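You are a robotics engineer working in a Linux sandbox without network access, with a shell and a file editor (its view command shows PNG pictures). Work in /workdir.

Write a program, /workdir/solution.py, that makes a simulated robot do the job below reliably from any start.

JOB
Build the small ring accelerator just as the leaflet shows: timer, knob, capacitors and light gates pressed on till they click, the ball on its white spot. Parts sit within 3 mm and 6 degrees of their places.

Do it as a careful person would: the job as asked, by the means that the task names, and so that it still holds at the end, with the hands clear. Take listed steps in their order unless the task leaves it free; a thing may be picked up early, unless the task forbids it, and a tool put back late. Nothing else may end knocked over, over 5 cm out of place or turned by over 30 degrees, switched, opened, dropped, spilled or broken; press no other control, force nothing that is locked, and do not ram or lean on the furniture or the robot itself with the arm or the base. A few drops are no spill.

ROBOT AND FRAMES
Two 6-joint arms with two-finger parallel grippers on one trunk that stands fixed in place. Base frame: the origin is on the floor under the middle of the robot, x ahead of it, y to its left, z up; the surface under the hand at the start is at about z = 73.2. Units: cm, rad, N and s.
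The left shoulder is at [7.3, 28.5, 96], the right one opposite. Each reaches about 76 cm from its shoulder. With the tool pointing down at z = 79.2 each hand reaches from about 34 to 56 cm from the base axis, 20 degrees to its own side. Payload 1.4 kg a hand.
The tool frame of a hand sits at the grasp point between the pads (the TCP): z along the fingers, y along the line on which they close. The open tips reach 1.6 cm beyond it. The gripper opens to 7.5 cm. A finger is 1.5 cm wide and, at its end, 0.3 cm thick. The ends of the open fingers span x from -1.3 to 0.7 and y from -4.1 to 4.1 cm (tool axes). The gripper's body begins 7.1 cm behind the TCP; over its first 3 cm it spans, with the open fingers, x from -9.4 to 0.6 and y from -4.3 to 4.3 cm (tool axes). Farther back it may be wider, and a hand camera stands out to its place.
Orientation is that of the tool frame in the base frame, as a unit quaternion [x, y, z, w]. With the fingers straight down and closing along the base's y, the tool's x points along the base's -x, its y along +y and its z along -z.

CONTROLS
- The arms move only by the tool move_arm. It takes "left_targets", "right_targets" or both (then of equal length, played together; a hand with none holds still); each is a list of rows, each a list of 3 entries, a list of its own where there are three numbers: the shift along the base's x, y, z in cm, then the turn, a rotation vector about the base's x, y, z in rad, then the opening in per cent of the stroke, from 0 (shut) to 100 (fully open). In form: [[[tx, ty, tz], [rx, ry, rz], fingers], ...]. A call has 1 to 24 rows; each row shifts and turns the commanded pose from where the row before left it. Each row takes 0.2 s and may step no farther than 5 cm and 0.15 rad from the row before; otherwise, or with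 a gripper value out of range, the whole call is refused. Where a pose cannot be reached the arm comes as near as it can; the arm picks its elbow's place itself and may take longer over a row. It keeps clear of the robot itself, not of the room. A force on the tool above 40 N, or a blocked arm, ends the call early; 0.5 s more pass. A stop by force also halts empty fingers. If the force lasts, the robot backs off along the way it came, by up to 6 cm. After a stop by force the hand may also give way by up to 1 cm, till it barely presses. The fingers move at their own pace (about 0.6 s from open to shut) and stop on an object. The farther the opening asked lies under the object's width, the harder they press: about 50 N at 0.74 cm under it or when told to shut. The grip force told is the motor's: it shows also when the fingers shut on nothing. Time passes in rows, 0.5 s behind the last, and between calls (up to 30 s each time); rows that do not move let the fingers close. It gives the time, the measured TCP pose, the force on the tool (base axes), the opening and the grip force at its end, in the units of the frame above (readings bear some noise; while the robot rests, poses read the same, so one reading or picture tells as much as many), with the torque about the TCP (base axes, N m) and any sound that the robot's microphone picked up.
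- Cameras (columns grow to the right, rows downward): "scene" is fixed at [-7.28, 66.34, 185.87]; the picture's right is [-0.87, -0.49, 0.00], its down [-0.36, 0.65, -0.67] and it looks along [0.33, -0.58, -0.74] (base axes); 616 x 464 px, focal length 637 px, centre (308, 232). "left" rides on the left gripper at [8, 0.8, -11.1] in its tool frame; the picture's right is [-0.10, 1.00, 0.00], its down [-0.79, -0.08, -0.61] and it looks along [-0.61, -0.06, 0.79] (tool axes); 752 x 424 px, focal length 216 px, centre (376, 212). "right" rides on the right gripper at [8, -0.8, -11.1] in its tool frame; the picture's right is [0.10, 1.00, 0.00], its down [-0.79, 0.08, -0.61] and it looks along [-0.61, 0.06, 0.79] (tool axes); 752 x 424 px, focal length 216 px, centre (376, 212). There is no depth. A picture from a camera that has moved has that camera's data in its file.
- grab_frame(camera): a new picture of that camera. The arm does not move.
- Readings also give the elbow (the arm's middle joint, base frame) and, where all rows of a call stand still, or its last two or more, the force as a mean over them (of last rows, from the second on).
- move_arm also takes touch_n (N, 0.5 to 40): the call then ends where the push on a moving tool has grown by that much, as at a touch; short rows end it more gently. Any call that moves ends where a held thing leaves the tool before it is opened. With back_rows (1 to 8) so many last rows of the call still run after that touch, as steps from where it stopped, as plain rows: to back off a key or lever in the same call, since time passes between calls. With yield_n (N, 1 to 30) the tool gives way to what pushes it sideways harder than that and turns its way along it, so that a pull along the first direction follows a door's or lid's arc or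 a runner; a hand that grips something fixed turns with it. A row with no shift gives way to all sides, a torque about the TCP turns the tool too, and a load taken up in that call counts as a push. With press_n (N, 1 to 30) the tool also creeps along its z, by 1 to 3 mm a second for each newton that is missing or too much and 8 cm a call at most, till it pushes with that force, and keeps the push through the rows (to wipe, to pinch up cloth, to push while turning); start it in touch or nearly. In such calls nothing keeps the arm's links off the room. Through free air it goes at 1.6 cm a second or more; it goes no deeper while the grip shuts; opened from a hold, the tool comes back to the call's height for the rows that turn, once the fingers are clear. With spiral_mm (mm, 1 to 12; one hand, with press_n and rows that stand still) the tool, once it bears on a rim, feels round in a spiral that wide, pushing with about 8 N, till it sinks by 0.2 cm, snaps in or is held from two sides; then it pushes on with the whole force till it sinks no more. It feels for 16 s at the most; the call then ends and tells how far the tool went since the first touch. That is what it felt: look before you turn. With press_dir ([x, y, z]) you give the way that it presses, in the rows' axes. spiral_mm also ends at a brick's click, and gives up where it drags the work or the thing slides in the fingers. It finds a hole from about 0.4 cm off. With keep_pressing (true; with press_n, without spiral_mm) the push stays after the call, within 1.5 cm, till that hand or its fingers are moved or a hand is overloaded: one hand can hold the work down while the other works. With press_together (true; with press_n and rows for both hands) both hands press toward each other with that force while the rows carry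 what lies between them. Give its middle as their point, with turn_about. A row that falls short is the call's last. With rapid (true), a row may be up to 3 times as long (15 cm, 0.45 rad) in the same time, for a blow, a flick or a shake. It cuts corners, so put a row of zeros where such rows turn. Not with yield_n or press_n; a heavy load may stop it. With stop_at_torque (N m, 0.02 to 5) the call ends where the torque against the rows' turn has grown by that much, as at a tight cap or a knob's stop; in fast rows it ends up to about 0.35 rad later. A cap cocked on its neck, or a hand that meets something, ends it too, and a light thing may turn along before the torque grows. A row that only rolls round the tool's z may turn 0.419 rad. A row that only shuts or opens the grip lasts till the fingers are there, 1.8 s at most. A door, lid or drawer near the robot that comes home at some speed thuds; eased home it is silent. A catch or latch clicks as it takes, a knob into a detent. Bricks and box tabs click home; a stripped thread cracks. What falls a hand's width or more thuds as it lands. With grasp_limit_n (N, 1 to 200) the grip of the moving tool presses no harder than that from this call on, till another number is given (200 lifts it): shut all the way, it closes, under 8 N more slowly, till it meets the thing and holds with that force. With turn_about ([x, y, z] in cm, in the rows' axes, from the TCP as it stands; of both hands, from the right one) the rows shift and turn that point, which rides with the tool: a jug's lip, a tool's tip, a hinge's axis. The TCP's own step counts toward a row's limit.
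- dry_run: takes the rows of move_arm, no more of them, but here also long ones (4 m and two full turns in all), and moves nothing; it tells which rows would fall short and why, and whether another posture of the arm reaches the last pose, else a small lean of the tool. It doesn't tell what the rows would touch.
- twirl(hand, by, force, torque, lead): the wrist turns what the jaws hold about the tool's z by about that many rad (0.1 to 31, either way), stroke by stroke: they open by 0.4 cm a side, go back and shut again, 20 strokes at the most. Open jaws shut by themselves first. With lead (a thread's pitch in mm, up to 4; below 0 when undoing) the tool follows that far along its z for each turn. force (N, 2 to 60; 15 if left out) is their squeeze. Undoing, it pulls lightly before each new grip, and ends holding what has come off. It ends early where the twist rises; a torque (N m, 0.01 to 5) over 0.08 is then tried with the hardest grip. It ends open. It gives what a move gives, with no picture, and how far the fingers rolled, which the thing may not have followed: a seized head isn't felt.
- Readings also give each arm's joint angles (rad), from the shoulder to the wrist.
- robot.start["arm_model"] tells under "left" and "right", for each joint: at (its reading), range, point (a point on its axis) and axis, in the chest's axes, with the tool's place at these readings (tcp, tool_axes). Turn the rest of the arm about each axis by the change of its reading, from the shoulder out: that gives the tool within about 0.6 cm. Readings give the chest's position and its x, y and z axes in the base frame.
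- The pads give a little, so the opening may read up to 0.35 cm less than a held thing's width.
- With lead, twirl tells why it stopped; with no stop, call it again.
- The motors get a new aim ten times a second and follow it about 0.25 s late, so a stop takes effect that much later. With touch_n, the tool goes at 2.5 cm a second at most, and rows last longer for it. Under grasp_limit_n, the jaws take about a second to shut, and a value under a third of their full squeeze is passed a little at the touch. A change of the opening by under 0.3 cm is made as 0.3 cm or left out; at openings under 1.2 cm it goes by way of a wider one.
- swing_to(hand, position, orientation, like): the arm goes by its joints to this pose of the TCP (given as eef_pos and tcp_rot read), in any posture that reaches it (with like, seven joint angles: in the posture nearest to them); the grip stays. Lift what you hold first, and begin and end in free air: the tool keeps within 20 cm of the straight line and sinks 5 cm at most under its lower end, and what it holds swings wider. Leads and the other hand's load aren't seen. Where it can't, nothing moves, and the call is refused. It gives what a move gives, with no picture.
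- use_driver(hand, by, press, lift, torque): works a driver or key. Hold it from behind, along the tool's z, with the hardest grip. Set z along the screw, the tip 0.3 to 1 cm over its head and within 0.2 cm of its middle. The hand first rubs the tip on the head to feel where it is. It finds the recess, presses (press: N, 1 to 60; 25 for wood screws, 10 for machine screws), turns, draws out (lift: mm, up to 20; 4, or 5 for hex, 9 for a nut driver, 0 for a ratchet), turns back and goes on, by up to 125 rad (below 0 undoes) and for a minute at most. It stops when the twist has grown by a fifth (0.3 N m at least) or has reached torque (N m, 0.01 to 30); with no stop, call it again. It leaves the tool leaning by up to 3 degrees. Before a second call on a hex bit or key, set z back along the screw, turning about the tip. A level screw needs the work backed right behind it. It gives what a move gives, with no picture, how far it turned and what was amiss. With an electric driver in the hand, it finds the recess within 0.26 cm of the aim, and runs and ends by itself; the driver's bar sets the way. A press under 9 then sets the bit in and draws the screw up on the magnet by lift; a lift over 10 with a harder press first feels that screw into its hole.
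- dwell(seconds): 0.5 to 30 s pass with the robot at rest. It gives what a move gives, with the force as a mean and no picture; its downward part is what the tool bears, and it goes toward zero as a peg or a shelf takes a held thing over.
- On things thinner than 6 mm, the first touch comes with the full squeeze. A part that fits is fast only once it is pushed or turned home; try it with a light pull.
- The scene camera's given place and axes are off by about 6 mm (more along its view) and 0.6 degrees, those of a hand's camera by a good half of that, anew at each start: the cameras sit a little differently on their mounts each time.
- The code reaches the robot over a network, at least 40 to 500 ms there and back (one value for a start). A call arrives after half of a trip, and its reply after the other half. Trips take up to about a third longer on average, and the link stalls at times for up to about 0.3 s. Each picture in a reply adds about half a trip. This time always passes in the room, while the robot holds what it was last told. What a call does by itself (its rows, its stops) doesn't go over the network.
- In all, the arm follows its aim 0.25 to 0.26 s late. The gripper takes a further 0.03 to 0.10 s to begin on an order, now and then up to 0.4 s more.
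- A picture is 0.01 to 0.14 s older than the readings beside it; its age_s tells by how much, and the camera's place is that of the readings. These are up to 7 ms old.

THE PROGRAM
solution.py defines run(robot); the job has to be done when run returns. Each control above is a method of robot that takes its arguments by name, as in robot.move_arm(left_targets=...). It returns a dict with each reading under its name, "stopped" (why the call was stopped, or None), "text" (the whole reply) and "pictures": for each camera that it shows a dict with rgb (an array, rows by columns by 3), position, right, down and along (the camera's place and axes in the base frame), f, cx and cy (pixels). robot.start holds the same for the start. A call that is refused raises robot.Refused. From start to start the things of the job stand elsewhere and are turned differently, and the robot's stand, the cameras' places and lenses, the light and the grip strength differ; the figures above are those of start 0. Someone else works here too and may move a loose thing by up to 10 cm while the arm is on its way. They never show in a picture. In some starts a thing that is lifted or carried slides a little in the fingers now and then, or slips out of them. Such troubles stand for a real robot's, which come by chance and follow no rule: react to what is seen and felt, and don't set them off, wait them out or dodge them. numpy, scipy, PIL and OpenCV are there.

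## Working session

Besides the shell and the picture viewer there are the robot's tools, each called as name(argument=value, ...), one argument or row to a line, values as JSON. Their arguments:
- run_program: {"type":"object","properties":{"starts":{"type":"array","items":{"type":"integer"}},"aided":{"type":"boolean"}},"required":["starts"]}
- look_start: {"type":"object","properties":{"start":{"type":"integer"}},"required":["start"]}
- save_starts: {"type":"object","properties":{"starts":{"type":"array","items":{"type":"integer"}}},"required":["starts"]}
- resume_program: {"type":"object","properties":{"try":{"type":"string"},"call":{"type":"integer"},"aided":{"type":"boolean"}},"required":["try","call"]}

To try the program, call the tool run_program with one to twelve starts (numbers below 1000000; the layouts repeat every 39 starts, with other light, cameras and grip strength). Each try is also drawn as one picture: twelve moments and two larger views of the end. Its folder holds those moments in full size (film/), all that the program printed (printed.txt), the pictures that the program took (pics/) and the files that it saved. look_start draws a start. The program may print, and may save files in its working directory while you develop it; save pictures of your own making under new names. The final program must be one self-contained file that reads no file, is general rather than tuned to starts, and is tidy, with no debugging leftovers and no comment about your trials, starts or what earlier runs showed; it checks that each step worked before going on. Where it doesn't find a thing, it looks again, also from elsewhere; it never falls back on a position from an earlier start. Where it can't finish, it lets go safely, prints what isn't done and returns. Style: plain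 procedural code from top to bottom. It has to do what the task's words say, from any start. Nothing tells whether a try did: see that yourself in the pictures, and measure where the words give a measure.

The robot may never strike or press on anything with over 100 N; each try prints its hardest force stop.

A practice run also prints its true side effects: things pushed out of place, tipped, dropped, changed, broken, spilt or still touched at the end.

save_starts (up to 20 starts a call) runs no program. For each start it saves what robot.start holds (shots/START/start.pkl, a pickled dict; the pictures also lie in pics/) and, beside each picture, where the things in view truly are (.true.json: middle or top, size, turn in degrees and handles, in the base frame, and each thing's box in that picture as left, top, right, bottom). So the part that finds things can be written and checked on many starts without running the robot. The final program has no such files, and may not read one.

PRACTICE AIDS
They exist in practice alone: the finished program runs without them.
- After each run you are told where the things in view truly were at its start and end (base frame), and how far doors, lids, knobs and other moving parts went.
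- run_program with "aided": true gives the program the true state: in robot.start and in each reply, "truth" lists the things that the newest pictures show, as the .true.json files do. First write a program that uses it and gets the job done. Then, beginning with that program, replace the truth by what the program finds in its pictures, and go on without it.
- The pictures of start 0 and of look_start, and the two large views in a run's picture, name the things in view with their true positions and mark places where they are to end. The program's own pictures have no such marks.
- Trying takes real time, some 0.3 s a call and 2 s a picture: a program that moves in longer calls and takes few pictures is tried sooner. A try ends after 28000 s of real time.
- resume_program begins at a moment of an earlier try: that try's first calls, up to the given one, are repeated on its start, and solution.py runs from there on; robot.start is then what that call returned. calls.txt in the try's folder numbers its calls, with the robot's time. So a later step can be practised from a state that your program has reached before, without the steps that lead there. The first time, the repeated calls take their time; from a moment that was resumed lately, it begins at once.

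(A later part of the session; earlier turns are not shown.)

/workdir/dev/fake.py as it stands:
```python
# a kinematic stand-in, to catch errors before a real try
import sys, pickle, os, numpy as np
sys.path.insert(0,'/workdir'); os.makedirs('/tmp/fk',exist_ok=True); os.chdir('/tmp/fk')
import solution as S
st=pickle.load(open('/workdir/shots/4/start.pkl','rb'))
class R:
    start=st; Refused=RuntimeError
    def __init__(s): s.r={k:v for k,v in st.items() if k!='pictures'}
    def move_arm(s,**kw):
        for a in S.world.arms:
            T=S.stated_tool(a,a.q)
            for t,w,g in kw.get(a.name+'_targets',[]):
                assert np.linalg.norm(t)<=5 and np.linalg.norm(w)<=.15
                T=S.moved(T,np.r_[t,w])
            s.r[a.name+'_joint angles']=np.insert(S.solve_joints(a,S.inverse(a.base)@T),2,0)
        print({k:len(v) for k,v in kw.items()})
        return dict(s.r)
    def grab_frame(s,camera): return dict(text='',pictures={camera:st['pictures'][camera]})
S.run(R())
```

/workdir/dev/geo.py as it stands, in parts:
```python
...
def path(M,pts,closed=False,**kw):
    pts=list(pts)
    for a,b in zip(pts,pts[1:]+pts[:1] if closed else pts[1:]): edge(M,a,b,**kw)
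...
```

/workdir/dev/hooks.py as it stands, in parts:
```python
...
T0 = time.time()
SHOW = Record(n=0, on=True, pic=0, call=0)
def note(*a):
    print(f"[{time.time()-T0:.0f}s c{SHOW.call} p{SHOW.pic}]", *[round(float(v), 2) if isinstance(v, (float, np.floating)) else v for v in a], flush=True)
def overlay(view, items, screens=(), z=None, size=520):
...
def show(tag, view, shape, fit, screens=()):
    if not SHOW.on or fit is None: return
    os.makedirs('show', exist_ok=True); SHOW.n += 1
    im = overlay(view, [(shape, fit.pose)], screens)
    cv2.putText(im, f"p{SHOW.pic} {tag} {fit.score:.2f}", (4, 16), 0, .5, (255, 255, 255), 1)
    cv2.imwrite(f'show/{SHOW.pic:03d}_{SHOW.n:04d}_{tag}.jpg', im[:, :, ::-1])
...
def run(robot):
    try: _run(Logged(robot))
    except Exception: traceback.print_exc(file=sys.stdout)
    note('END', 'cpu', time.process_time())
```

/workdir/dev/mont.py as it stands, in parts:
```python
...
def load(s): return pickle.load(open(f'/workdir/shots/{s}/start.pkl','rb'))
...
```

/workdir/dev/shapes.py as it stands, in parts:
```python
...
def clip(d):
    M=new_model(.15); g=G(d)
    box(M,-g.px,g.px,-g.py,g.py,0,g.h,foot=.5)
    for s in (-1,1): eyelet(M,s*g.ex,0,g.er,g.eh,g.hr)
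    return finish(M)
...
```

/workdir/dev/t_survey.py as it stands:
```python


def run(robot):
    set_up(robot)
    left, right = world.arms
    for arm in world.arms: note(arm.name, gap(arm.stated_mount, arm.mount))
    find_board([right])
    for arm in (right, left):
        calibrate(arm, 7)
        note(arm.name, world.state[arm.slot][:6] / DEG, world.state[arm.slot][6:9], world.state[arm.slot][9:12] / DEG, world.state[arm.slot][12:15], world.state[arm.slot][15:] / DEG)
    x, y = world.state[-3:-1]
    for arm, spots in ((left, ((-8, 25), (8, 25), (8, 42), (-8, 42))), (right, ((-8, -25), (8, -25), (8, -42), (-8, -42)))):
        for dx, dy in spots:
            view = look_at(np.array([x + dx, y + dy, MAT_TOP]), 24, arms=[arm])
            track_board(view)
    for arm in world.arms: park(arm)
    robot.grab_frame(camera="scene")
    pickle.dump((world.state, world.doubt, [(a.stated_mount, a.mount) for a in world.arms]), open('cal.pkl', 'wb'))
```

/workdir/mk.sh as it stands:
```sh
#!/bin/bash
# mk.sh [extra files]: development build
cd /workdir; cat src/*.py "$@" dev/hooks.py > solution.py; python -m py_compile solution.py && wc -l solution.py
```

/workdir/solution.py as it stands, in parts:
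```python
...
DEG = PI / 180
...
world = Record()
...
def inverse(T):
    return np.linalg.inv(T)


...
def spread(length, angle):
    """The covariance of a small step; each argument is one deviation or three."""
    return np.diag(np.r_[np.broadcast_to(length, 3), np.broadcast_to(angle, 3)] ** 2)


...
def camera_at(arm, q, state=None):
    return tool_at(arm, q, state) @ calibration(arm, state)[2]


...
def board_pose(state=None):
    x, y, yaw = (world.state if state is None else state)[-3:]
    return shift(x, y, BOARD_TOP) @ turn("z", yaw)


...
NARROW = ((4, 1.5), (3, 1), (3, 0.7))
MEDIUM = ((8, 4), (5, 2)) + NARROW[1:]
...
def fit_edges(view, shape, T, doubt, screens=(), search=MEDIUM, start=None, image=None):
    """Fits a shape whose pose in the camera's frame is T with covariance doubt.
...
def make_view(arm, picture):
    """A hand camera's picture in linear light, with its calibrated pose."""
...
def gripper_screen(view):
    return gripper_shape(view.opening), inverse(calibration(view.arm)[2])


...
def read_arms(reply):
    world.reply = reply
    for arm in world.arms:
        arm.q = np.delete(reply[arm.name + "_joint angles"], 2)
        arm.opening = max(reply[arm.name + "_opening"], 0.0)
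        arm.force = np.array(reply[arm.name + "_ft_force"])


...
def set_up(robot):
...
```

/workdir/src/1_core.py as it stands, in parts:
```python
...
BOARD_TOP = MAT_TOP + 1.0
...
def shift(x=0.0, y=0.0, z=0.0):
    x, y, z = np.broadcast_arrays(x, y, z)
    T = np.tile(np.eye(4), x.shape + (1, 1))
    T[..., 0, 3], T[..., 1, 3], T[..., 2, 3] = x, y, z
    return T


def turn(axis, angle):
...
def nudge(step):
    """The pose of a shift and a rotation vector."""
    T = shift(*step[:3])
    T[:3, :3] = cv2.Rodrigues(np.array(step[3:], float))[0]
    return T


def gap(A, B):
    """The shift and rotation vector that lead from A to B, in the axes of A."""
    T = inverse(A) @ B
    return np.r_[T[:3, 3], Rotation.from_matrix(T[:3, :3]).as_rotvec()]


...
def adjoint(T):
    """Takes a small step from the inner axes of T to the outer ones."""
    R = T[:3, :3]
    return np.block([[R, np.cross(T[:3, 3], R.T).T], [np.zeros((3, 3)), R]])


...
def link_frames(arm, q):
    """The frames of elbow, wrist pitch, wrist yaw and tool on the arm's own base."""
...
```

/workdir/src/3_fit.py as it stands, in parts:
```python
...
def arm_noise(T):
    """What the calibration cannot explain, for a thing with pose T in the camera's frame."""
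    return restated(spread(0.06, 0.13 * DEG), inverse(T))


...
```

run_program(
  starts=[0,1,2,3],
  aided=true,
)

```text
start 0: the program ran to its end; ended at 81 s after 62 calls; force stops 0; side effects: none; picture: runs/007_start0/film.png
truly, at the start (base frame, cm): ring board middle [40.1, -34.0, 74.7], turned -93.0 degrees; track curve middle [23.0, -1.4, 74.5], turned -3.0 degrees; track curve middle [30.6, -5.2, 74.5], turned -3.0 degrees; track curve middle [40.0, -5.8, 74.5], turned -170.0 degrees; track curve middle [54.0, -5.4, 74.5], turned -161.0 degrees; orange coil stage middle [28.5, -65.4, 75.6], turned -23.0 degrees; blue coil stage middle [26.7, -82.4, 75.6], turned -7.0 degrees; lock clip middle [33.8, 8.1, 74.9], turned -93.0 degrees; lock clip middle [48.7, 12.4, 74.9], turned 14.0 degrees; lock clip middle [52.7, 5.7, 74.9], turned -18.0 degrees; lock clip middle [57.8, 17.7, 74.7], turned -29.0 degrees; lock clip middle [37.8, 17.8, 74.7], turned -47.0 degrees; lock clip middle [23.8, 15.3, 74.9], turned 127.0 degrees; running ball middle [45.6, -81.1, 73.9], turned -157.0 degrees; light gate middle [22.2, -50.2, 73.9], turned 9.0 degrees; light gate middle [46.7, -60.4, 73.9], turned -71.0 degrees
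truly, at the end (base frame, cm): ring board middle [40.1, -34.0, 74.7], turned -93.0 degrees; track curve middle [23.0, -1.4, 74.5], turned -3.0 degrees; track curve middle [30.6, -5.2, 74.5], turned -3.0 degrees; track curve middle [40.0, -5.8, 74.5], turned -170.0 degrees; track curve middle [54.0, -5.4, 74.5], turned -161.0 degrees; orange coil stage middle [28.5, -65.4, 75.6], turned -23.0 degrees; blue coil stage middle [26.7, -82.4, 75.6], turned -7.0 degrees; lock clip middle [33.8, 8.1, 74.9], turned -93.0 degrees; lock clip middle [48.7, 12.4, 74.9], turned 14.0 degrees; lock clip middle [52.7, 5.7, 74.9], turned -18.0 degrees; lock clip middle [57.8, 17.7, 74.7], turned -29.0 degrees; lock clip middle [37.8, 17.8, 74.7], turned -47.0 degrees; lock clip middle [23.8, 15.3, 74.9], turned 127.0 degrees; light gate middle [22.2, -50.2, 73.9], turned 9.0 degrees; light gate middle [46.7, -60.4, 73.9], turned -71.0 degrees; film capacitor middle [17.3, -82.4, 74.3], turned 170.0 degrees
[0s c0 p0] left [-0.05 -0.02 -0.22  0.   -0.    0.  ]
[0s c0 p0] right [ 0.33  0.04  0.    0.   -0.    0.  ]
[7s c3 p1] board search 0.29
[9s c5 p2] board search 0.42
[12s c7 p3] board search 0.43
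[15s c9 p4] board search 0.33
[18s c11 p5] board search 0.61
[19s c11 p5] learn right 0.77 769 chi 0.5 [ 40.81 -34.06  -1.64]
[24s c13 p6] board search 0.52
[24s c13 p6] learn right 0.73 782 chi 0.1 [ 40.52 -34.13  -1.63]
[30s c16 p7] learn right 0.75 785 chi 3.7 [ 40.6  -34.13  -1.63]
[32s c18 p8] learn right 0.74 736 chi 4.6 [ 40.61 -34.11  -1.63]
[35s c20 p9] learn right 0.78 822 chi 7.1 [ 40.69 -34.16  -1.63]
[38s c22 p10] learn right 0.75 863 chi 6.2 [ 40.63 -34.16  -1.63]
[41s c24 p11] learn right 0.71 814 chi 4.0 [ 40.57 -34.07  -1.63]
[44s c26 p12] learn right 0.76 814 chi 10.1 [ 40.54 -33.97  -1.63]
[44s c26 p12] right [ 0.17  0.14  0.69 -2.04 -0.21 -0.81] [-0.    0.    0.12] [-0.14 -0.42  0.  ] [-0.    0.03 -0.1 ] [0.03 0.05 0.01]
[54s c30 p13] board search 0.52
[54s c30 p13] learn left 0.72 683 chi 1.8 [ 39.85 -33.75  -1.66]
[56s c32 p14] learn left 0.71 557 chi 5.7 [ 40.76 -33.66  -1.62]
[59s c34 p15] learn left 0.73 705 chi 3.6 [ 41.02 -33.62  -1.61]
[62s c36 p16] learn left 0.64 629 chi 13.4 [ 40.95 -33.41  -1.61]
[64s c38 p17] learn left 0.72 487 chi 7.5 [ 41.16 -33.3   -1.61]
[67s c40 p18] learn left 0.68 576 chi 2.7 [ 40.97 -33.37  -1.61]
[69s c42 p19] learn left 0.7 644 chi 3.6 [ 41.24 -33.28  -1.61]
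[69s c42 p19] left [-0.62  0.15  0.12  0.82  2.25  2.28] [-0.01 -0.01 -0.26] [ 0.14 -0.53  0.  ] [0.03 0.03 0.01] [ 0.19 -0.1  -0.09]
[71s c44 p20] learn left 0.69 701 chi 9.5 [ 40.81 -33.45  -1.61]
[74s c46 p21] learn left 0.67 653 chi 17.1 [ 40.83 -33.34  -1.61]
[76s c48 p22] learn left 0.71 408 chi 3.9 [ 40.89 -33.27  -1.61]
[78s c50 p23] learn left 0.65 597 chi 8.7 [ 41.28 -33.1   -1.6 ]
[84s c53 p24] learn right 0.43 271 chi 14.8 [ 40.89 -32.87  -1.61]
[86s c55 p25] learn right 0.51 116 chi 8.4 [ 40.94 -32.88  -1.61]
[94s c62 p28] END cpu 6.02

start 1: the program ran to its end; ended at 104 s after 54 calls; force stops 0; side effects: none; picture: runs/007_start1/film.png
truly, at the start (base frame, cm): ring board middle [33.7, -19.2, 74.7], turned -94.0 degrees; track curve middle [19.5, 11.8, 74.5], turned 3.0 degrees; track curve middle [31.3, 10.2, 74.5], turned -8.0 degrees; track curve middle [39.6, 10.5, 74.5], turned 2.0 degrees; track curve middle [47.8, 8.7, 74.5], turned -6.0 degrees; orange coil stage middle [39.3, -64.3, 75.6], turned 102.0 degrees; blue coil stage middle [31.1, -52.5, 75.6], turned 15.0 degrees; lock clip middle [56.8, 19.2, 74.8], turned 106.0 degrees; lock clip middle [68.2, 4.2, 74.7], turned -174.0 degrees; lock clip middle [48.9, 33.0, 74.7], turned 112.0 degrees; lock clip middle [23.1, 24.6, 74.9], turned 6.0 degrees; lock clip middle [40.9, 27.9, 74.9], turned -123.0 degrees; lock clip middle [35.3, 32.9, 74.7], turned -148.0 degrees; running ball middle [53.8, -31.0, 73.9], turned -97.0 degrees; light gate middle [40.4, -45.5, 73.9], turned -72.0 degrees; light gate middle [31.2, -61.6, 73.9], turned -158.0 degrees
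truly, at the end (base frame, cm): ring board middle [33.7, -19.2, 74.7], turned -94.0 degrees; track curve middle [19.5, 11.8, 74.5], turned 3.0 degrees; track curve middle [31.3, 10.2, 74.5], turned -8.0 degrees; track curve middle [39.6, 10.5, 74.5], turned 2.0 degrees; track curve middle [47.8, 8.7, 74.5], turned -6.0 degrees; orange coil stage middle [39.3, -64.3, 75.6], turned 102.0 degrees; blue coil stage middle [31.1, -52.5, 75.6], turned 15.0 degrees; lock clip middle [56.8, 19.2, 74.8], turned 106.0 degrees; lock clip middle [68.2, 4.2, 74.7], turned -174.0 degrees; lock clip middle [48.9, 33.0, 74.7], turned 112.0 degrees; lock clip middle [23.1, 24.6, 74.9], turned 6.0 degrees; lock clip middle [40.9, 27.9, 74.9], turned -123.0 degrees; lock clip middle [35.3, 32.9, 74.7], turned -148.0 degrees; running ball middle [53.8, -31.0, 73.9], turned -97.0 degrees; light gate middle [40.4, -45.5, 73.9], turned -72.0 degrees; light gate middle [31.2, -61.6, 73.9], turned -158.0 degrees
[0s c0 p0] left [ 0.11 -0.07  0.46  0.   -0.   -0.01]
[0s c0 p0] right [ 0.23 -0.33 -0.24  0.    0.   -0.  ]
[7s c3 p1] board search 0.59
[7s c3 p1] learn right 0.84 809 chi 3.1 [ 31.88 -18.53  -1.71]
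[12s c5 p2] board search 0.61
[13s c5 p2] learn right 0.79 847 chi 6.4 [ 31.69 -19.24  -1.66]
[19s c8 p3] learn right 0.83 879 chi 6.0 [ 31.67 -19.28  -1.65]
[22s c10 p4] learn right 0.83 945 chi 5.3 [ 31.55 -19.26  -1.64]
[26s c12 p5] learn right 0.83 928 chi 6.0 [ 31.75 -19.25  -1.64]
[29s c14 p6] learn right 0.83 882 chi 8.2 [ 31.83 -19.31  -1.65]
[32s c16 p7] learn right 0.82 915 chi 2.9 [ 31.78 -19.28  -1.65]
[37s c18 p8] learn right 0.81 803 chi 6.8 [ 31.76 -19.2   -1.65]
[37s c18 p8] right [-0.12  0.3   0.64  4.06 -1.66 -3.77] [ 0.01  0.   -0.22] [-0.06 -0.4  -0.  ] [ 0.01  0.01 -0.1 ] [-0.04 -0.22  0.05]
[47s c22 p9] board search 0.58
[48s c22 p9] learn left 0.79 842 chi 0.4 [ 33.38 -19.38  -1.65]
[51s c24 p10] learn left 0.79 849 chi 4.0 [ 33.43 -19.58  -1.65]
[54s c26 p11] learn left 0.83 767 chi 6.5 [ 33.4  -19.42  -1.65]
[58s c28 p12] learn left 0.75 784 chi 4.8 [ 33.39 -19.43  -1.65]
[61s c30 p13] learn left 0.79 764 chi 9.5 [ 33.24 -19.35  -1.65]
[64s c32 p14] learn left 0.83 744 chi 4.2 [ 33.55 -19.15  -1.64]
[68s c34 p15] learn left 0.83 958 chi 1.1 [ 33.45 -19.18  -1.64]
[68s c34 p15] left [-0.24 -0.02  0.84  0.35 -0.02 -0.02] [-0.   -0.   -0.24] [ 0.27 -0.74  0.  ] [-0.02  0.04 -0.09] [ 0.07  0.08 -0.02]
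[71s c36 p16] learn left 0.8 322 chi 13.0 [ 33.46 -19.23  -1.64]
[74s c38 p17] learn left 0.77 615 chi 5.2 [ 33.55 -19.2   -1.64]
[77s c40 p18] learn left 0.73 533 chi 8.1 [ 33.69 -19.08  -1.64]
[80s c42 p19] learn left 0.81 85 chi 9.8 [ 33.68 -19.15  -1.64]
[86s c45 p20] learn right 0.88 283 chi 3.8 [ 32.35 -19.7   -1.66]
[88s c47 p21] learn right 0.99 79 chi 0.4 [ 32.33 -19.7   -1.66]
[97s c54 p24] END cpu 4.81

start 2: the program ran to its end; ended at 71 s after 53 calls; force stops 0; side effects: none; picture: runs/007_start2/film.png
truly, at the start (base frame, cm): ring board middle [41.9, -13.5, 74.7], turned 179.0 degrees; track curve middle [28.1, 10.1, 74.5], turned -172.0 degrees; track curve middle [37.4, 12.5, 74.5], turned 2.0 degrees; track curve middle [45.3, 15.3, 74.5], turned 1.0 degrees; track curve middle [52.9, 14.1, 74.5], turned 2.0 degrees; orange coil stage middle [35.8, -44.8, 75.6], turned -103.0 degrees; blue coil stage middle [52.3, -33.0, 75.6], turned -155.0 degrees; lock clip middle [23.9, 22.9, 74.9], turned -100.0 degrees; lock clip middle [61.6, 29.4, 74.8], turned 53.0 degrees; lock clip middle [63.2, 8.5, 74.7], turned 102.0 degrees; lock clip middle [46.8, 29.5, 74.9], turned 148.0 degrees; lock clip middle [35.2, 28.0, 74.9], turned 11.0 degrees; lock clip middle [26.9, 30.4, 74.9], turned 174.0 degrees; running ball middle [62.0, -59.2, 73.7], turned 102.0 degrees; light gate middle [29.2, -33.1, 73.9], turned -68.0 degrees; light gate middle [31.5, -63.4, 73.9], turned 72.0 degrees
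truly, at the end (base frame, cm): ring board middle [41.9, -13.5, 74.7], turned 179.0 degrees; track curve middle [28.1, 10.1, 74.5], turned -172.0 degrees; track curve middle [37.4, 12.5, 74.5], turned 2.0 degrees; track curve middle [45.3, 15.3, 74.5], turned 1.0 degrees; track curve middle [52.9, 14.1, 74.5], turned 2.0 degrees; orange coil stage middle [35.8, -44.8, 75.6], turned -103.0 degrees; blue coil stage middle [52.3, -33.0, 75.6], turned -155.0 degrees; lock clip middle [23.9, 22.9, 74.9], turned -100.0 degrees; lock clip middle [61.6, 29.4, 74.8], turned 53.0 degrees; lock clip middle [63.2, 8.5, 74.7], turned 102.0 degrees; lock clip middle [46.8, 29.5, 74.9], turned 148.0 degrees; lock clip middle [35.2, 28.0, 74.9], turned 11.0 degrees; lock clip middle [26.9, 30.4, 74.9], turned 174.0 degrees; light gate middle [29.2, -33.1, 73.9], turned -68.0 degrees; light gate middle [31.5, -63.4, 73.9], turned 72.0 degrees; film capacitor middle [39.3, -58.1, 74.3], turned 70.0 degrees
[0s c0 p0] left [-0.23  0.15 -0.58  0.01 -0.01 -0.  ]
[0s c0 p0] right [ 0.32  0.04  1.04  0.01 -0.    0.  ]
[7s c3 p1] board search 0.48
[7s c3 p1] learn right 0.81 865 chi 3.8 [ 43.57 -13.67   3.09]
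[12s c5 p2] board search 0.46
[18s c8 p3] board search 0.48
[18s c8 p3] learn right 0.82 910 chi 2.2 [ 43.87 -13.9    3.1 ]
[22s c10 p4] learn right 0.81 876 chi 3.3 [ 43.79 -13.65   3.12]
[24s c12 p5] learn right 0.81 944 chi 9.2 [ 43.47 -13.38   3.13]
[27s c14 p6] learn right 0.78 783 chi 5.0 [ 43.4  -13.3    3.13]
[30s c16 p7] learn right 0.83 814 chi 12.3 [ 43.32 -13.     3.14]
[33s c18 p8] learn right 0.82 913 chi 12.7 [ 43.27 -12.75   3.15]
[33s c18 p8] right [ 1.47  0.59  0.13 -4.33 -0.16 -2.54] [-0.01 -0.01  0.24] [-0.05 -0.59  0.  ] [-0.03  0.01 -0.06] [-0.01  0.01  0.05]
[41s c21 p9] board search 0.37
[44s c23 p10] board search 0.51
[44s c23 p10] learn left 0.79 725 chi 2.1 [ 42.   -12.98  -3.14]
[47s c25 p11] learn left 0.78 769 chi 7.6 [ 41.78 -13.38  -3.15]
[50s c27 p12] learn left 0.72 732 chi 6.8 [ 41.3  -13.38  -3.15]
[52s c29 p13] learn left 0.72 749 chi 4.3 [ 41.41 -13.31  -3.15]
[54s c31 p14] learn left 0.71 731 chi 9.8 [ 41.55 -13.48  -3.15]
[57s c33 p15] learn left 0.76 831 chi 5.4 [ 41.55 -13.47  -3.16]
[57s c33 p15] left [ 0.46  0.69 -0.25  0.88  1.89 -1.18] [-0.   -0.   -0.26] [ 0.18 -0.56 -0.  ] [-0.03  0.06 -0.15] [0.12 0.16 0.02]
[59s c35 p16] learn left 0.82 125 chi 6.7 [ 41.54 -13.44  -3.16]
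[62s c37 p17] learn left 0.97 92 chi 6.9 [ 41.6  -13.3   -3.16]
[71s c44 p20] learn right 0.46 479 chi 177.7 [ 41.2  -13.93  -3.17]
[71s c44 p20] learn right 0.76 792 chi 5.3 [ 42.95 -12.52  -3.13]
[73s c46 p21] learn right 0.8 620 chi 3.6 [ 42.99 -12.5   -3.13]
[75s c48 p22] learn right 0.98 62 chi 1.8 [ 43.   -12.5   -3.13]
[80s c53 p24] END cpu 5.4

start 3: the program ran to its end; ended at 50 s after 31 calls; force stops 0; side effects: none; picture: runs/007_start3/film.png
truly, at the start (base frame, cm): ring board middle [39.0, -23.2, 74.7], turned -94.0 degrees; track curve middle [28.8, 8.0, 74.5], turned -1.0 degrees; track curve middle [36.3, 5.5, 74.5], turned -2.0 degrees; track curve middle [44.9, 7.1, 74.5], turned -12.0 degrees; track curve middle [56.5, 7.7, 74.5], turned 177.0 degrees; orange coil stage middle [27.4, -68.0, 75.6], turned 69.0 degrees; blue coil stage middle [32.3, -47.8, 75.6], turned 0.0 degrees; lock clip middle [47.9, 20.3, 74.9], turned 88.0 degrees; lock clip middle [30.0, 21.1, 74.9], turned -5.0 degrees; lock clip middle [25.4, 27.3, 74.7], turned 168.0 degrees; lock clip middle [22.6, -0.1, 74.9], turned 88.0 degrees; lock clip middle [46.1, 26.4, 74.8], turned -148.0 degrees; lock clip middle [64.2, 25.2, 74.7], turned 82.0 degrees; light gate middle [49.9, -60.9, 73.9], turned -69.0 degrees; light gate middle [45.3, -70.6, 73.9], turned 142.0 degrees; film capacitor middle [37.4, -66.9, 74.3], turned 173.0 degrees
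truly, at the end (base frame, cm): ring board middle [39.0, -23.2, 74.7], turned -94.0 degrees; track curve middle [28.8, 8.0, 74.5], turned -1.0 degrees; track curve middle [36.3, 5.5, 74.5], turned -2.0 degrees; track curve middle [44.9, 7.1, 74.5], turned -12.0 degrees; track curve middle [56.5, 7.7, 74.5], turned 177.0 degrees; orange coil stage middle [27.4, -68.0, 75.6], turned 69.0 degrees; blue coil stage middle [32.3, -47.8, 75.6], turned 0.0 degrees; lock clip middle [47.9, 20.3, 74.9], turned 88.0 degrees; lock clip middle [30.0, 21.1, 74.9], turned -5.0 degrees; lock clip middle [25.4, 27.3, 74.7], turned 168.0 degrees; lock clip middle [22.6, -0.1, 74.9], turned 88.0 degrees; lock clip middle [46.1, 26.4, 74.8], turned -148.0 degrees; lock clip middle [64.2, 25.2, 74.7], turned 82.0 degrees; running ball middle [47.6, -53.1, 73.9], turned 107.0 degrees; light gate middle [49.9, -60.9, 73.9], turned -69.0 degrees; light gate middle [45.3, -70.6, 73.9], turned 142.0 degrees
[0s c0 p0] left [ 0.07 -0.23 -0.52  0.   -0.    0.01]
[0s c0 p0] right [ 0.03 -0.32 -0.07  0.    0.01  0.01]
[6s c3 p1] board search 0.52
[7s c3 p1] learn right 0.77 662 chi 0.7 [ 38.98 -23.18  -1.64]
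[11s c5 p2] board search 0.57
[11s c5 p2] learn right 0.72 763 chi 0.1 [ 38.81 -23.68  -1.63]
[16s c7 p3] learn right 0.73 760 chi 12.4 [ 39.37 -23.69  -1.66]
[19s c9 p4] learn right 0.73 765 chi 16.3 [ 38.96 -23.85  -1.65]
[21s c11 p5] learn right 0.75 664 chi 3.9 [ 38.92 -23.88  -1.66]
[24s c13 p6] learn right 0.68 785 chi 10.1 [ 38.71 -23.78  -1.65]
[27s c15 p7] learn right 0.73 828 chi 6.6 [ 38.75 -23.82  -1.66]
[30s c17 p8] learn right 0.72 738 chi 6.6 [ 38.69 -23.75  -1.65]
[30s c17 p8] right [-0.63  0.29  0.45  0.4   1.08 -0.01] [ 0.    0.   -0.16] [ 0.01 -0.5  -0.  ] [ 0.07  0.04 -0.24] [-0.04 -0.31  0.13]
[41s c21 p9] board search 0.54
[41s c21 p9] learn left 0.74 773 chi 0.7 [ 40.13 -22.68  -1.68]
[45s c23 p10] learn left 0.78 713 chi 12.3 [ 40.76 -22.78  -1.62]
[48s c25 p11] learn left 0.77 691 chi 2.1 [ 41.18 -22.53  -1.61]
[50s c27 p12] learn left 0.73 684 chi 6.5 [ 41.03 -22.47  -1.61]
[53s c29 p13] learn left 0.78 544 chi 1.7 [ 41.43 -22.25  -1.61]
[56s c31 p14] learn left 0.75 604 chi 4.0 [ 41.37 -22.28  -1.61]
Traceback (most recent call last):
  File "solution.py", line 1064, in run
    try: _run(Logged(robot))
         ~~~~^^^^^^^^^^^^^^^
  File "solution.py", line 1007, in run
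    calibrate(arm, 7)
    ~~~~~~~~~^^^^^^^^
  File "solution.py", line 977, in calibrate
    travel(arm, goal)
    ~~~~~~^^^^^^^^^^^
  File "solution.py", line 905, in travel
    drive(arm, goal)
    ~~~~~^^^^^^^^^^^
  File "solution.py", line 911, in drive
    for leg in route(arm, goal):
               ~~~~~^^^^^^^^^^^
  File "solution.py", line 892, in route
    raise Trouble("no free way leads there")
<run_path>.Trouble: no free way leads there
[56s c31 p14] END cpu 3.66
```

```bash
cd /workdir; wc -l src/*; ls -la --time-style=full-iso runs/007_start*/log.pkl; python - <<'EOF'
import re
s=open('dev/hooks.py').read()
s=s.replace('''    print(f"[{time.time()-T0:.0f}s c{SHOW.call} p{SHOW.pic}]", *[round(float(v), 2) if isinstance(v, (float, np.floating)) else v for v in a], flush=True)''','''    with open('notes.txt', 'a') as f: print(f"[{time.time()-T0:.0f}s c{SHOW.call} p{SHOW.pic}]", *[round(float(v), 2) if isinstance(v, (float, np.floating)) else v for v in a], file=f if SHOW.on else sys.stdout)''')
s=s.replace("    except Exception: traceback.print_exc(file=sys.stdout)","    except Exception as e: note(traceback.format_exc()); print('CRASH', repr(e))")
open('dev/hooks.py','w').write(s)
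EOF
./mk.sh dev/t_survey.py
cat > dev/off.py <<'EOF'
# offline access to logged tries
import sys, pickle, glob, os, numpy as np, cv2
sys.path.insert(0,'/workdir')
import solution as S
from solution import *
S.SHOW.on=False
def rundir(n,start=None): return sorted(glob.glob(f'/workdir/runs/{n:03d}_start{"*" if start is None else start}'))[0]
def log(n,start=None):
    out=[]
    with open(rundir(n,start)+'/log.pkl','rb') as f:
        while True:
            try: out.append(pickle.load(f))
            except EOFError: return out
def decode(p): return {**p,'rgb':cv2.imdecode(p['rgb'],1)}
def boot(L):
    st=dict(L[0]); st['pictures']={c:decode(p) for c,p in st['pictures'].items()}
    set_up(Record(start=st))
def views(L,final=True,only=None):
    """picture number -> view"""
    out={}; n=0; last=[e for e in L if 'state' in e][-1]['state']
    for i,e in enumerate(L[1:],1):
        if e['call']!='grab_frame':
            read_arms(e); continue
        n+=1; c=e['args']['camera']
        if c=='scene' or (only and n not in only): continue
        world.state=(last if final else e['state']).copy()
        v=make_view(world.arms[c=='right'],decode(e['pictures'][c])); v.truth=e.get('truth'); v.n=n; v.call=i; v.state=world.state; out[n]=v
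    return out
def rgb8(v): return (v.light.clip(0,1)**(1/2.2)*255).astype(np.uint8)
def sheet(ims,n,path='/workdir/v/a.png'):
    H=max(i.shape[0] for i in ims);W=max(i.shape[1] for i in ims)
    ims=[np.pad(i,((0,H-i.shape[0]),(0,W-i.shape[1]),(0,0))) for i in ims]
    while len(ims)%n: ims.append(ims[0]*0)
    cv2.imwrite(path,np.vstack([np.hstack(ims[i:i+n]) for i in range(0,len(ims),n)])[:,:,::-1])
EOF
cat > dev/t.py <<'EOF'
from off import *
data={}
for s in range(4):
    L=log(7,s); boot(L); V=views(L,final=False); st=[e['state'] for e in L if 'state' in e]
    b=[t for t in L[0]['truth'] if t['name']=='ring board'][0]
    for n,v in V.items():
        x=st[min(v.call,len(st)-1)]
        if x[-3]==0: continue
        T=inverse(camera_at(v.arm,v.q,x))@board_pose(x)
        f=fit_edges(v,world.built,T,spread(.5,1*DEG),[gripper_screen(v)],MEDIUM)
        f=fit_edges(v,world.built,f.pose,spread(2,4*DEG),[gripper_screen(v)],NARROW)
        if f.score>.6 and f.support>200: data.setdefault((s,v.arm.name),dict(b=b,arm=v.arm,obs=[]))['obs'].append((v.q,f.pose,f.information))
pickle.dump(data,open('/tmp/caldata.pkl','wb')); print({k:len(d['obs']) for k,d in data.items()})
EOF
cd dev; python t.py
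```

```text
  176 src/1_core.py
  249 src/2_shapes.py
  281 src/3_fit.py
  292 src/5_move.py
  998 total
-rw-r--r-- 1 agent agent 13615740 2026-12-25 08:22:48.379873154 +0000 runs/007_start0/log.pkl
-rw-r--r-- 1 agent agent 13372267 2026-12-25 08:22:52.191873315 +0000 runs/007_start1/log.pkl
-rw-r--r-- 1 agent agent 13104793 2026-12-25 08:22:35.911872628 +0000 runs/007_start2/log.pkl
-rw-r--r-- 1 agent agent  7663996 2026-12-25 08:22:10.023871536 +0000 runs/007_start3/log.pkl
1066 solution.py
{(0, 'right'): 8, (0, 'left'): 11, (1, 'right'): 9, (1, 'left'): 10, (2, 'right'): 10, (2, 'left'): 6, (3, 'right'): 8, (3, 'left'): 6}
```

```bash
cd /workdir/dev; cat > t.py <<'EOF'
from off import *
from scipy.optimize import least_squares
data=pickle.load(open('/tmp/caldata.pkl','rb'))
def grav(arm,q):
    e,p,y,t=[f[:3,3] for f in link_frames(arm,q)]; r=lambda v:np.hypot(v[0],v[1])-2
    g=0.5*(y+t); 
    return np.array([ (1.2*r(e)/2+1.0*(r(e)+r(p))/2+.5*r(p)+1.2*r(g)), (1.0*(r(p)-r(e))/2+.5*(r(p)-r(e))+1.2*(r(g)-r(e))), 1.2*(r(g)-r(p))])/100
def solve(d,opts):
    arm=d['arm']; b=d['b']; B0=shift(b['centre'][0],b['centre'][1],BOARD_TOP)@turn('z',b['yaw']*DEG)
    sd=np.r_[[2.5*DEG]*6,[opts.get('bt',1e-3)]*3,[opts.get('br',1e-5)]*3,.05,.05,.12,[.15*DEG]*3,[opts.get('tool',1e-3)]*3,[opts.get('sag',1e-5)]*3,.03,.03,.005]
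    def res(z,raw=False):
        x=z*sd; B=B0@shift(x[24],x[25])@turn('z',x[26]); out=[]
        for q,T,H in d['obs']:
            dq=x[:6].copy(); dq[1:4]+=x[21:24]*grav(arm,q)
            C=arm.base@nudge(x[6:12])@link_frames(arm,q+dq)[3]@shift(*x[18:21])@arm.mount@nudge(x[12:18])
            r=gap(inverse(C)@B,T); N=np.linalg.inv(H)+arm_noise(T)*.25
            out.append(adjoint(T)@r if raw else np.linalg.solve(np.linalg.cholesky(N),r))
        return np.array(out) if raw else np.r_[np.concatenate(out),z]
    r=least_squares(res,np.zeros(len(sd))); x=r.x*sd
    return 2*r.cost,x,res(r.x,True)
for name,o in dict(none={},base=dict(bt=1.5),baser=dict(bt=1.5,br=.6*DEG),tool=dict(tool=1.5),sag=dict(sag=2*DEG),bs=dict(bt=1.5,sag=2*DEG),ts=dict(tool=1.5,sag=2*DEG),all=dict(bt=1.5,br=.6*DEG,sag=2*DEG,tool=1.5)).items():
    R=[solve(d,o) for d in data.values()]; print(name,[round(r[0]) for r in R])
    if name in('bs','all'):
        for k,(c,x,raw) in zip(data,R): print('  ',k,x[:6]/DEG,x[6:9],x[9:12]/DEG,x[18:21],x[21:24]/DEG,'|',raw[:,:3].std().round(3),(raw[:,3:].std()/DEG).round(2))
EOF
python t.py
```

```text
none [175, 268, 2331, 465, 1335, 147, 217, 125]
base [122, 238, 136, 457, 240, 132, 119, 80]
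baser [94, 187, 80, 100, 128, 63, 88, 61]
tool [168, 266, 2232, 459, 1321, 145, 210, 118]
sag [92, 239, 2168, 378, 1111, 145, 187, 112]
bs [82, 210, 114, 352, 191, 113, 89, 74]
   (0, 'right') [ 0.22 -1.19 -0.08 -1.9  -0.13 -0.86] [-0.24 -0.08  0.02] [ 0. -0.  0.] [ 0.  0. -0.] [0.51 2.16 3.97] | 0.034 0.14
   (0, 'left') [ 0.42 -0.29 -0.43  1.03  2.65  2.03] [-0.01 -0.33 -0.31] [ 0. -0.  0.] [ 0.  0. -0.] [0.2  0.51 2.13] | 0.117 0.13
   (1, 'right') [ 0.09 -0.76  0.32  4.61 -1.5  -3.71] [ 2.06 -0.05 -0.48] [-0. -0.  0.] [ 0. -0. -0.] [0.52 0.1  3.39] | 0.056 0.15
   (1, 'left') [-0.54 -0.56 -2.12  0.51  0.54 -0.21] [ 0.09 -0.28 -0.26] [ 0. -0.  0.] [-0. -0. -0.] [ 0.15  5.46 -0.94] | 0.118 0.25
   (2, 'right') [ 0.02 -1.09  0.49 -3.61  0.06 -2.47] [-1.63  0.27 -0.15] [-0. -0. -0.] [-0. -0. -0.] [ 0.67 -0.92  5.42] | 0.054 0.19
   (2, 'left') [ 0.45 -1.08  0.36  1.57  2.37 -1.35] [ 0.45 -0.26 -0.75] [ 0. -0.  0.] [ 0.  0. -0.] [ 0.79 -1.26  2.96] | 0.079 0.16
   (3, 'right') [ 0.11 -1.11  0.83  0.5   1.13  0.29] [ 0.62  0.18 -0.2 ] [ 0. -0. -0.] [ 0. -0. -0.] [0.53 0.01 3.75] | 0.057 0.15
   (3, 'left') [ 0.98 -0.55 -0.51 -2.3   2.62  2.48] [-0.79  0.04 -0.23] [ 0. -0. -0.] [-0.  0. -0.] [0.05 1.49 1.67] | 0.075 0.13
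ts [90, 235, 2122, 377, 1099, 142, 176, 105]
all [65, 172, 63, 59, 101, 45, 61, 44]
   (0, 'right') [ 0.29 -0.27 -0.11 -1.72 -0.03 -0.8 ] [-0.33 -0.1  -0.27] [-0.04 -0.82  0.02] [ 0.01 -0.   -0.29] [0.45 1.65 2.94] | 0.032 0.12
   (0, 'left') [ 0.44 -0.1  -0.36  1.02  2.4   2.24] [ 0.01 -0.28 -0.29] [ 0.06 -0.36 -0.03] [ 0.1   0.06 -0.08] [0.18 0.44 1.26] | 0.1 0.12
   (1, 'right') [-0.   -0.13 -0.07  4.91 -1.7  -3.66] [ 1.98 -0.05 -0.99] [-0.07 -0.51 -0.  ] [ 0.01 -0.1  -0.47] [0.33 0.21 1.13] | 0.047 0.11
   (1, 'left') [-0.46 -0.57  0.35  0.87 -0.23 -0.01] [ 0.12 -0.2  -0.76] [ 0.17 -1.09  0.03] [-0.03  0.01 -0.3 ] [0.53 0.34 1.55] | 0.069 0.11
   (2, 'right') [-0.01 -0.12  0.05 -3.77 -0.16 -2.35] [-1.7   0.25 -0.3 ] [-0.09 -0.68 -0.  ] [ 0.   -0.09 -0.29] [ 0.43 -0.21  2.99] | 0.051 0.12
   (2, 'left') [ 0.48 -0.52 -0.76  1.65  1.69 -1.09] [ 0.6  -0.26 -0.91] [-0.01 -0.99 -0.03] [ 0.1   0.09 -0.23] [0.67 0.98 1.3 ] | 0.04 0.11
   (3, 'right') [0.2  0.01 0.6  0.52 1.16 0.4 ] [ 0.57  0.12 -0.33] [ 0.15 -0.92  0.01] [ 0.16 -0.02 -0.29] [0.42 0.18 3.12] | 0.05 0.11
   (3, 'left') [ 1.21 -1.56 -0.23 -1.81  2.23  3.04] [-0.38  0.05 -1.02] [ 0.44 -0.43 -0.07] [-0.24 -0.05 -0.45] [0.45 0.92 1.77] | 0.055 0.1
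```

```bash
cd /workdir/dev; cat > t.py <<'EOF'
from off import *
L=log(7,0); boot(L); V=views(L)
L=log(7,2); boot(L); V2=views(L)
sheet([rgb8(v)[::-1,::-1] for v in (V[1],V[2],V[3],V[5],V[21],V[26],V2[2],V2[9])],2)
EOF
python t.py
```

```text
(no output)
```

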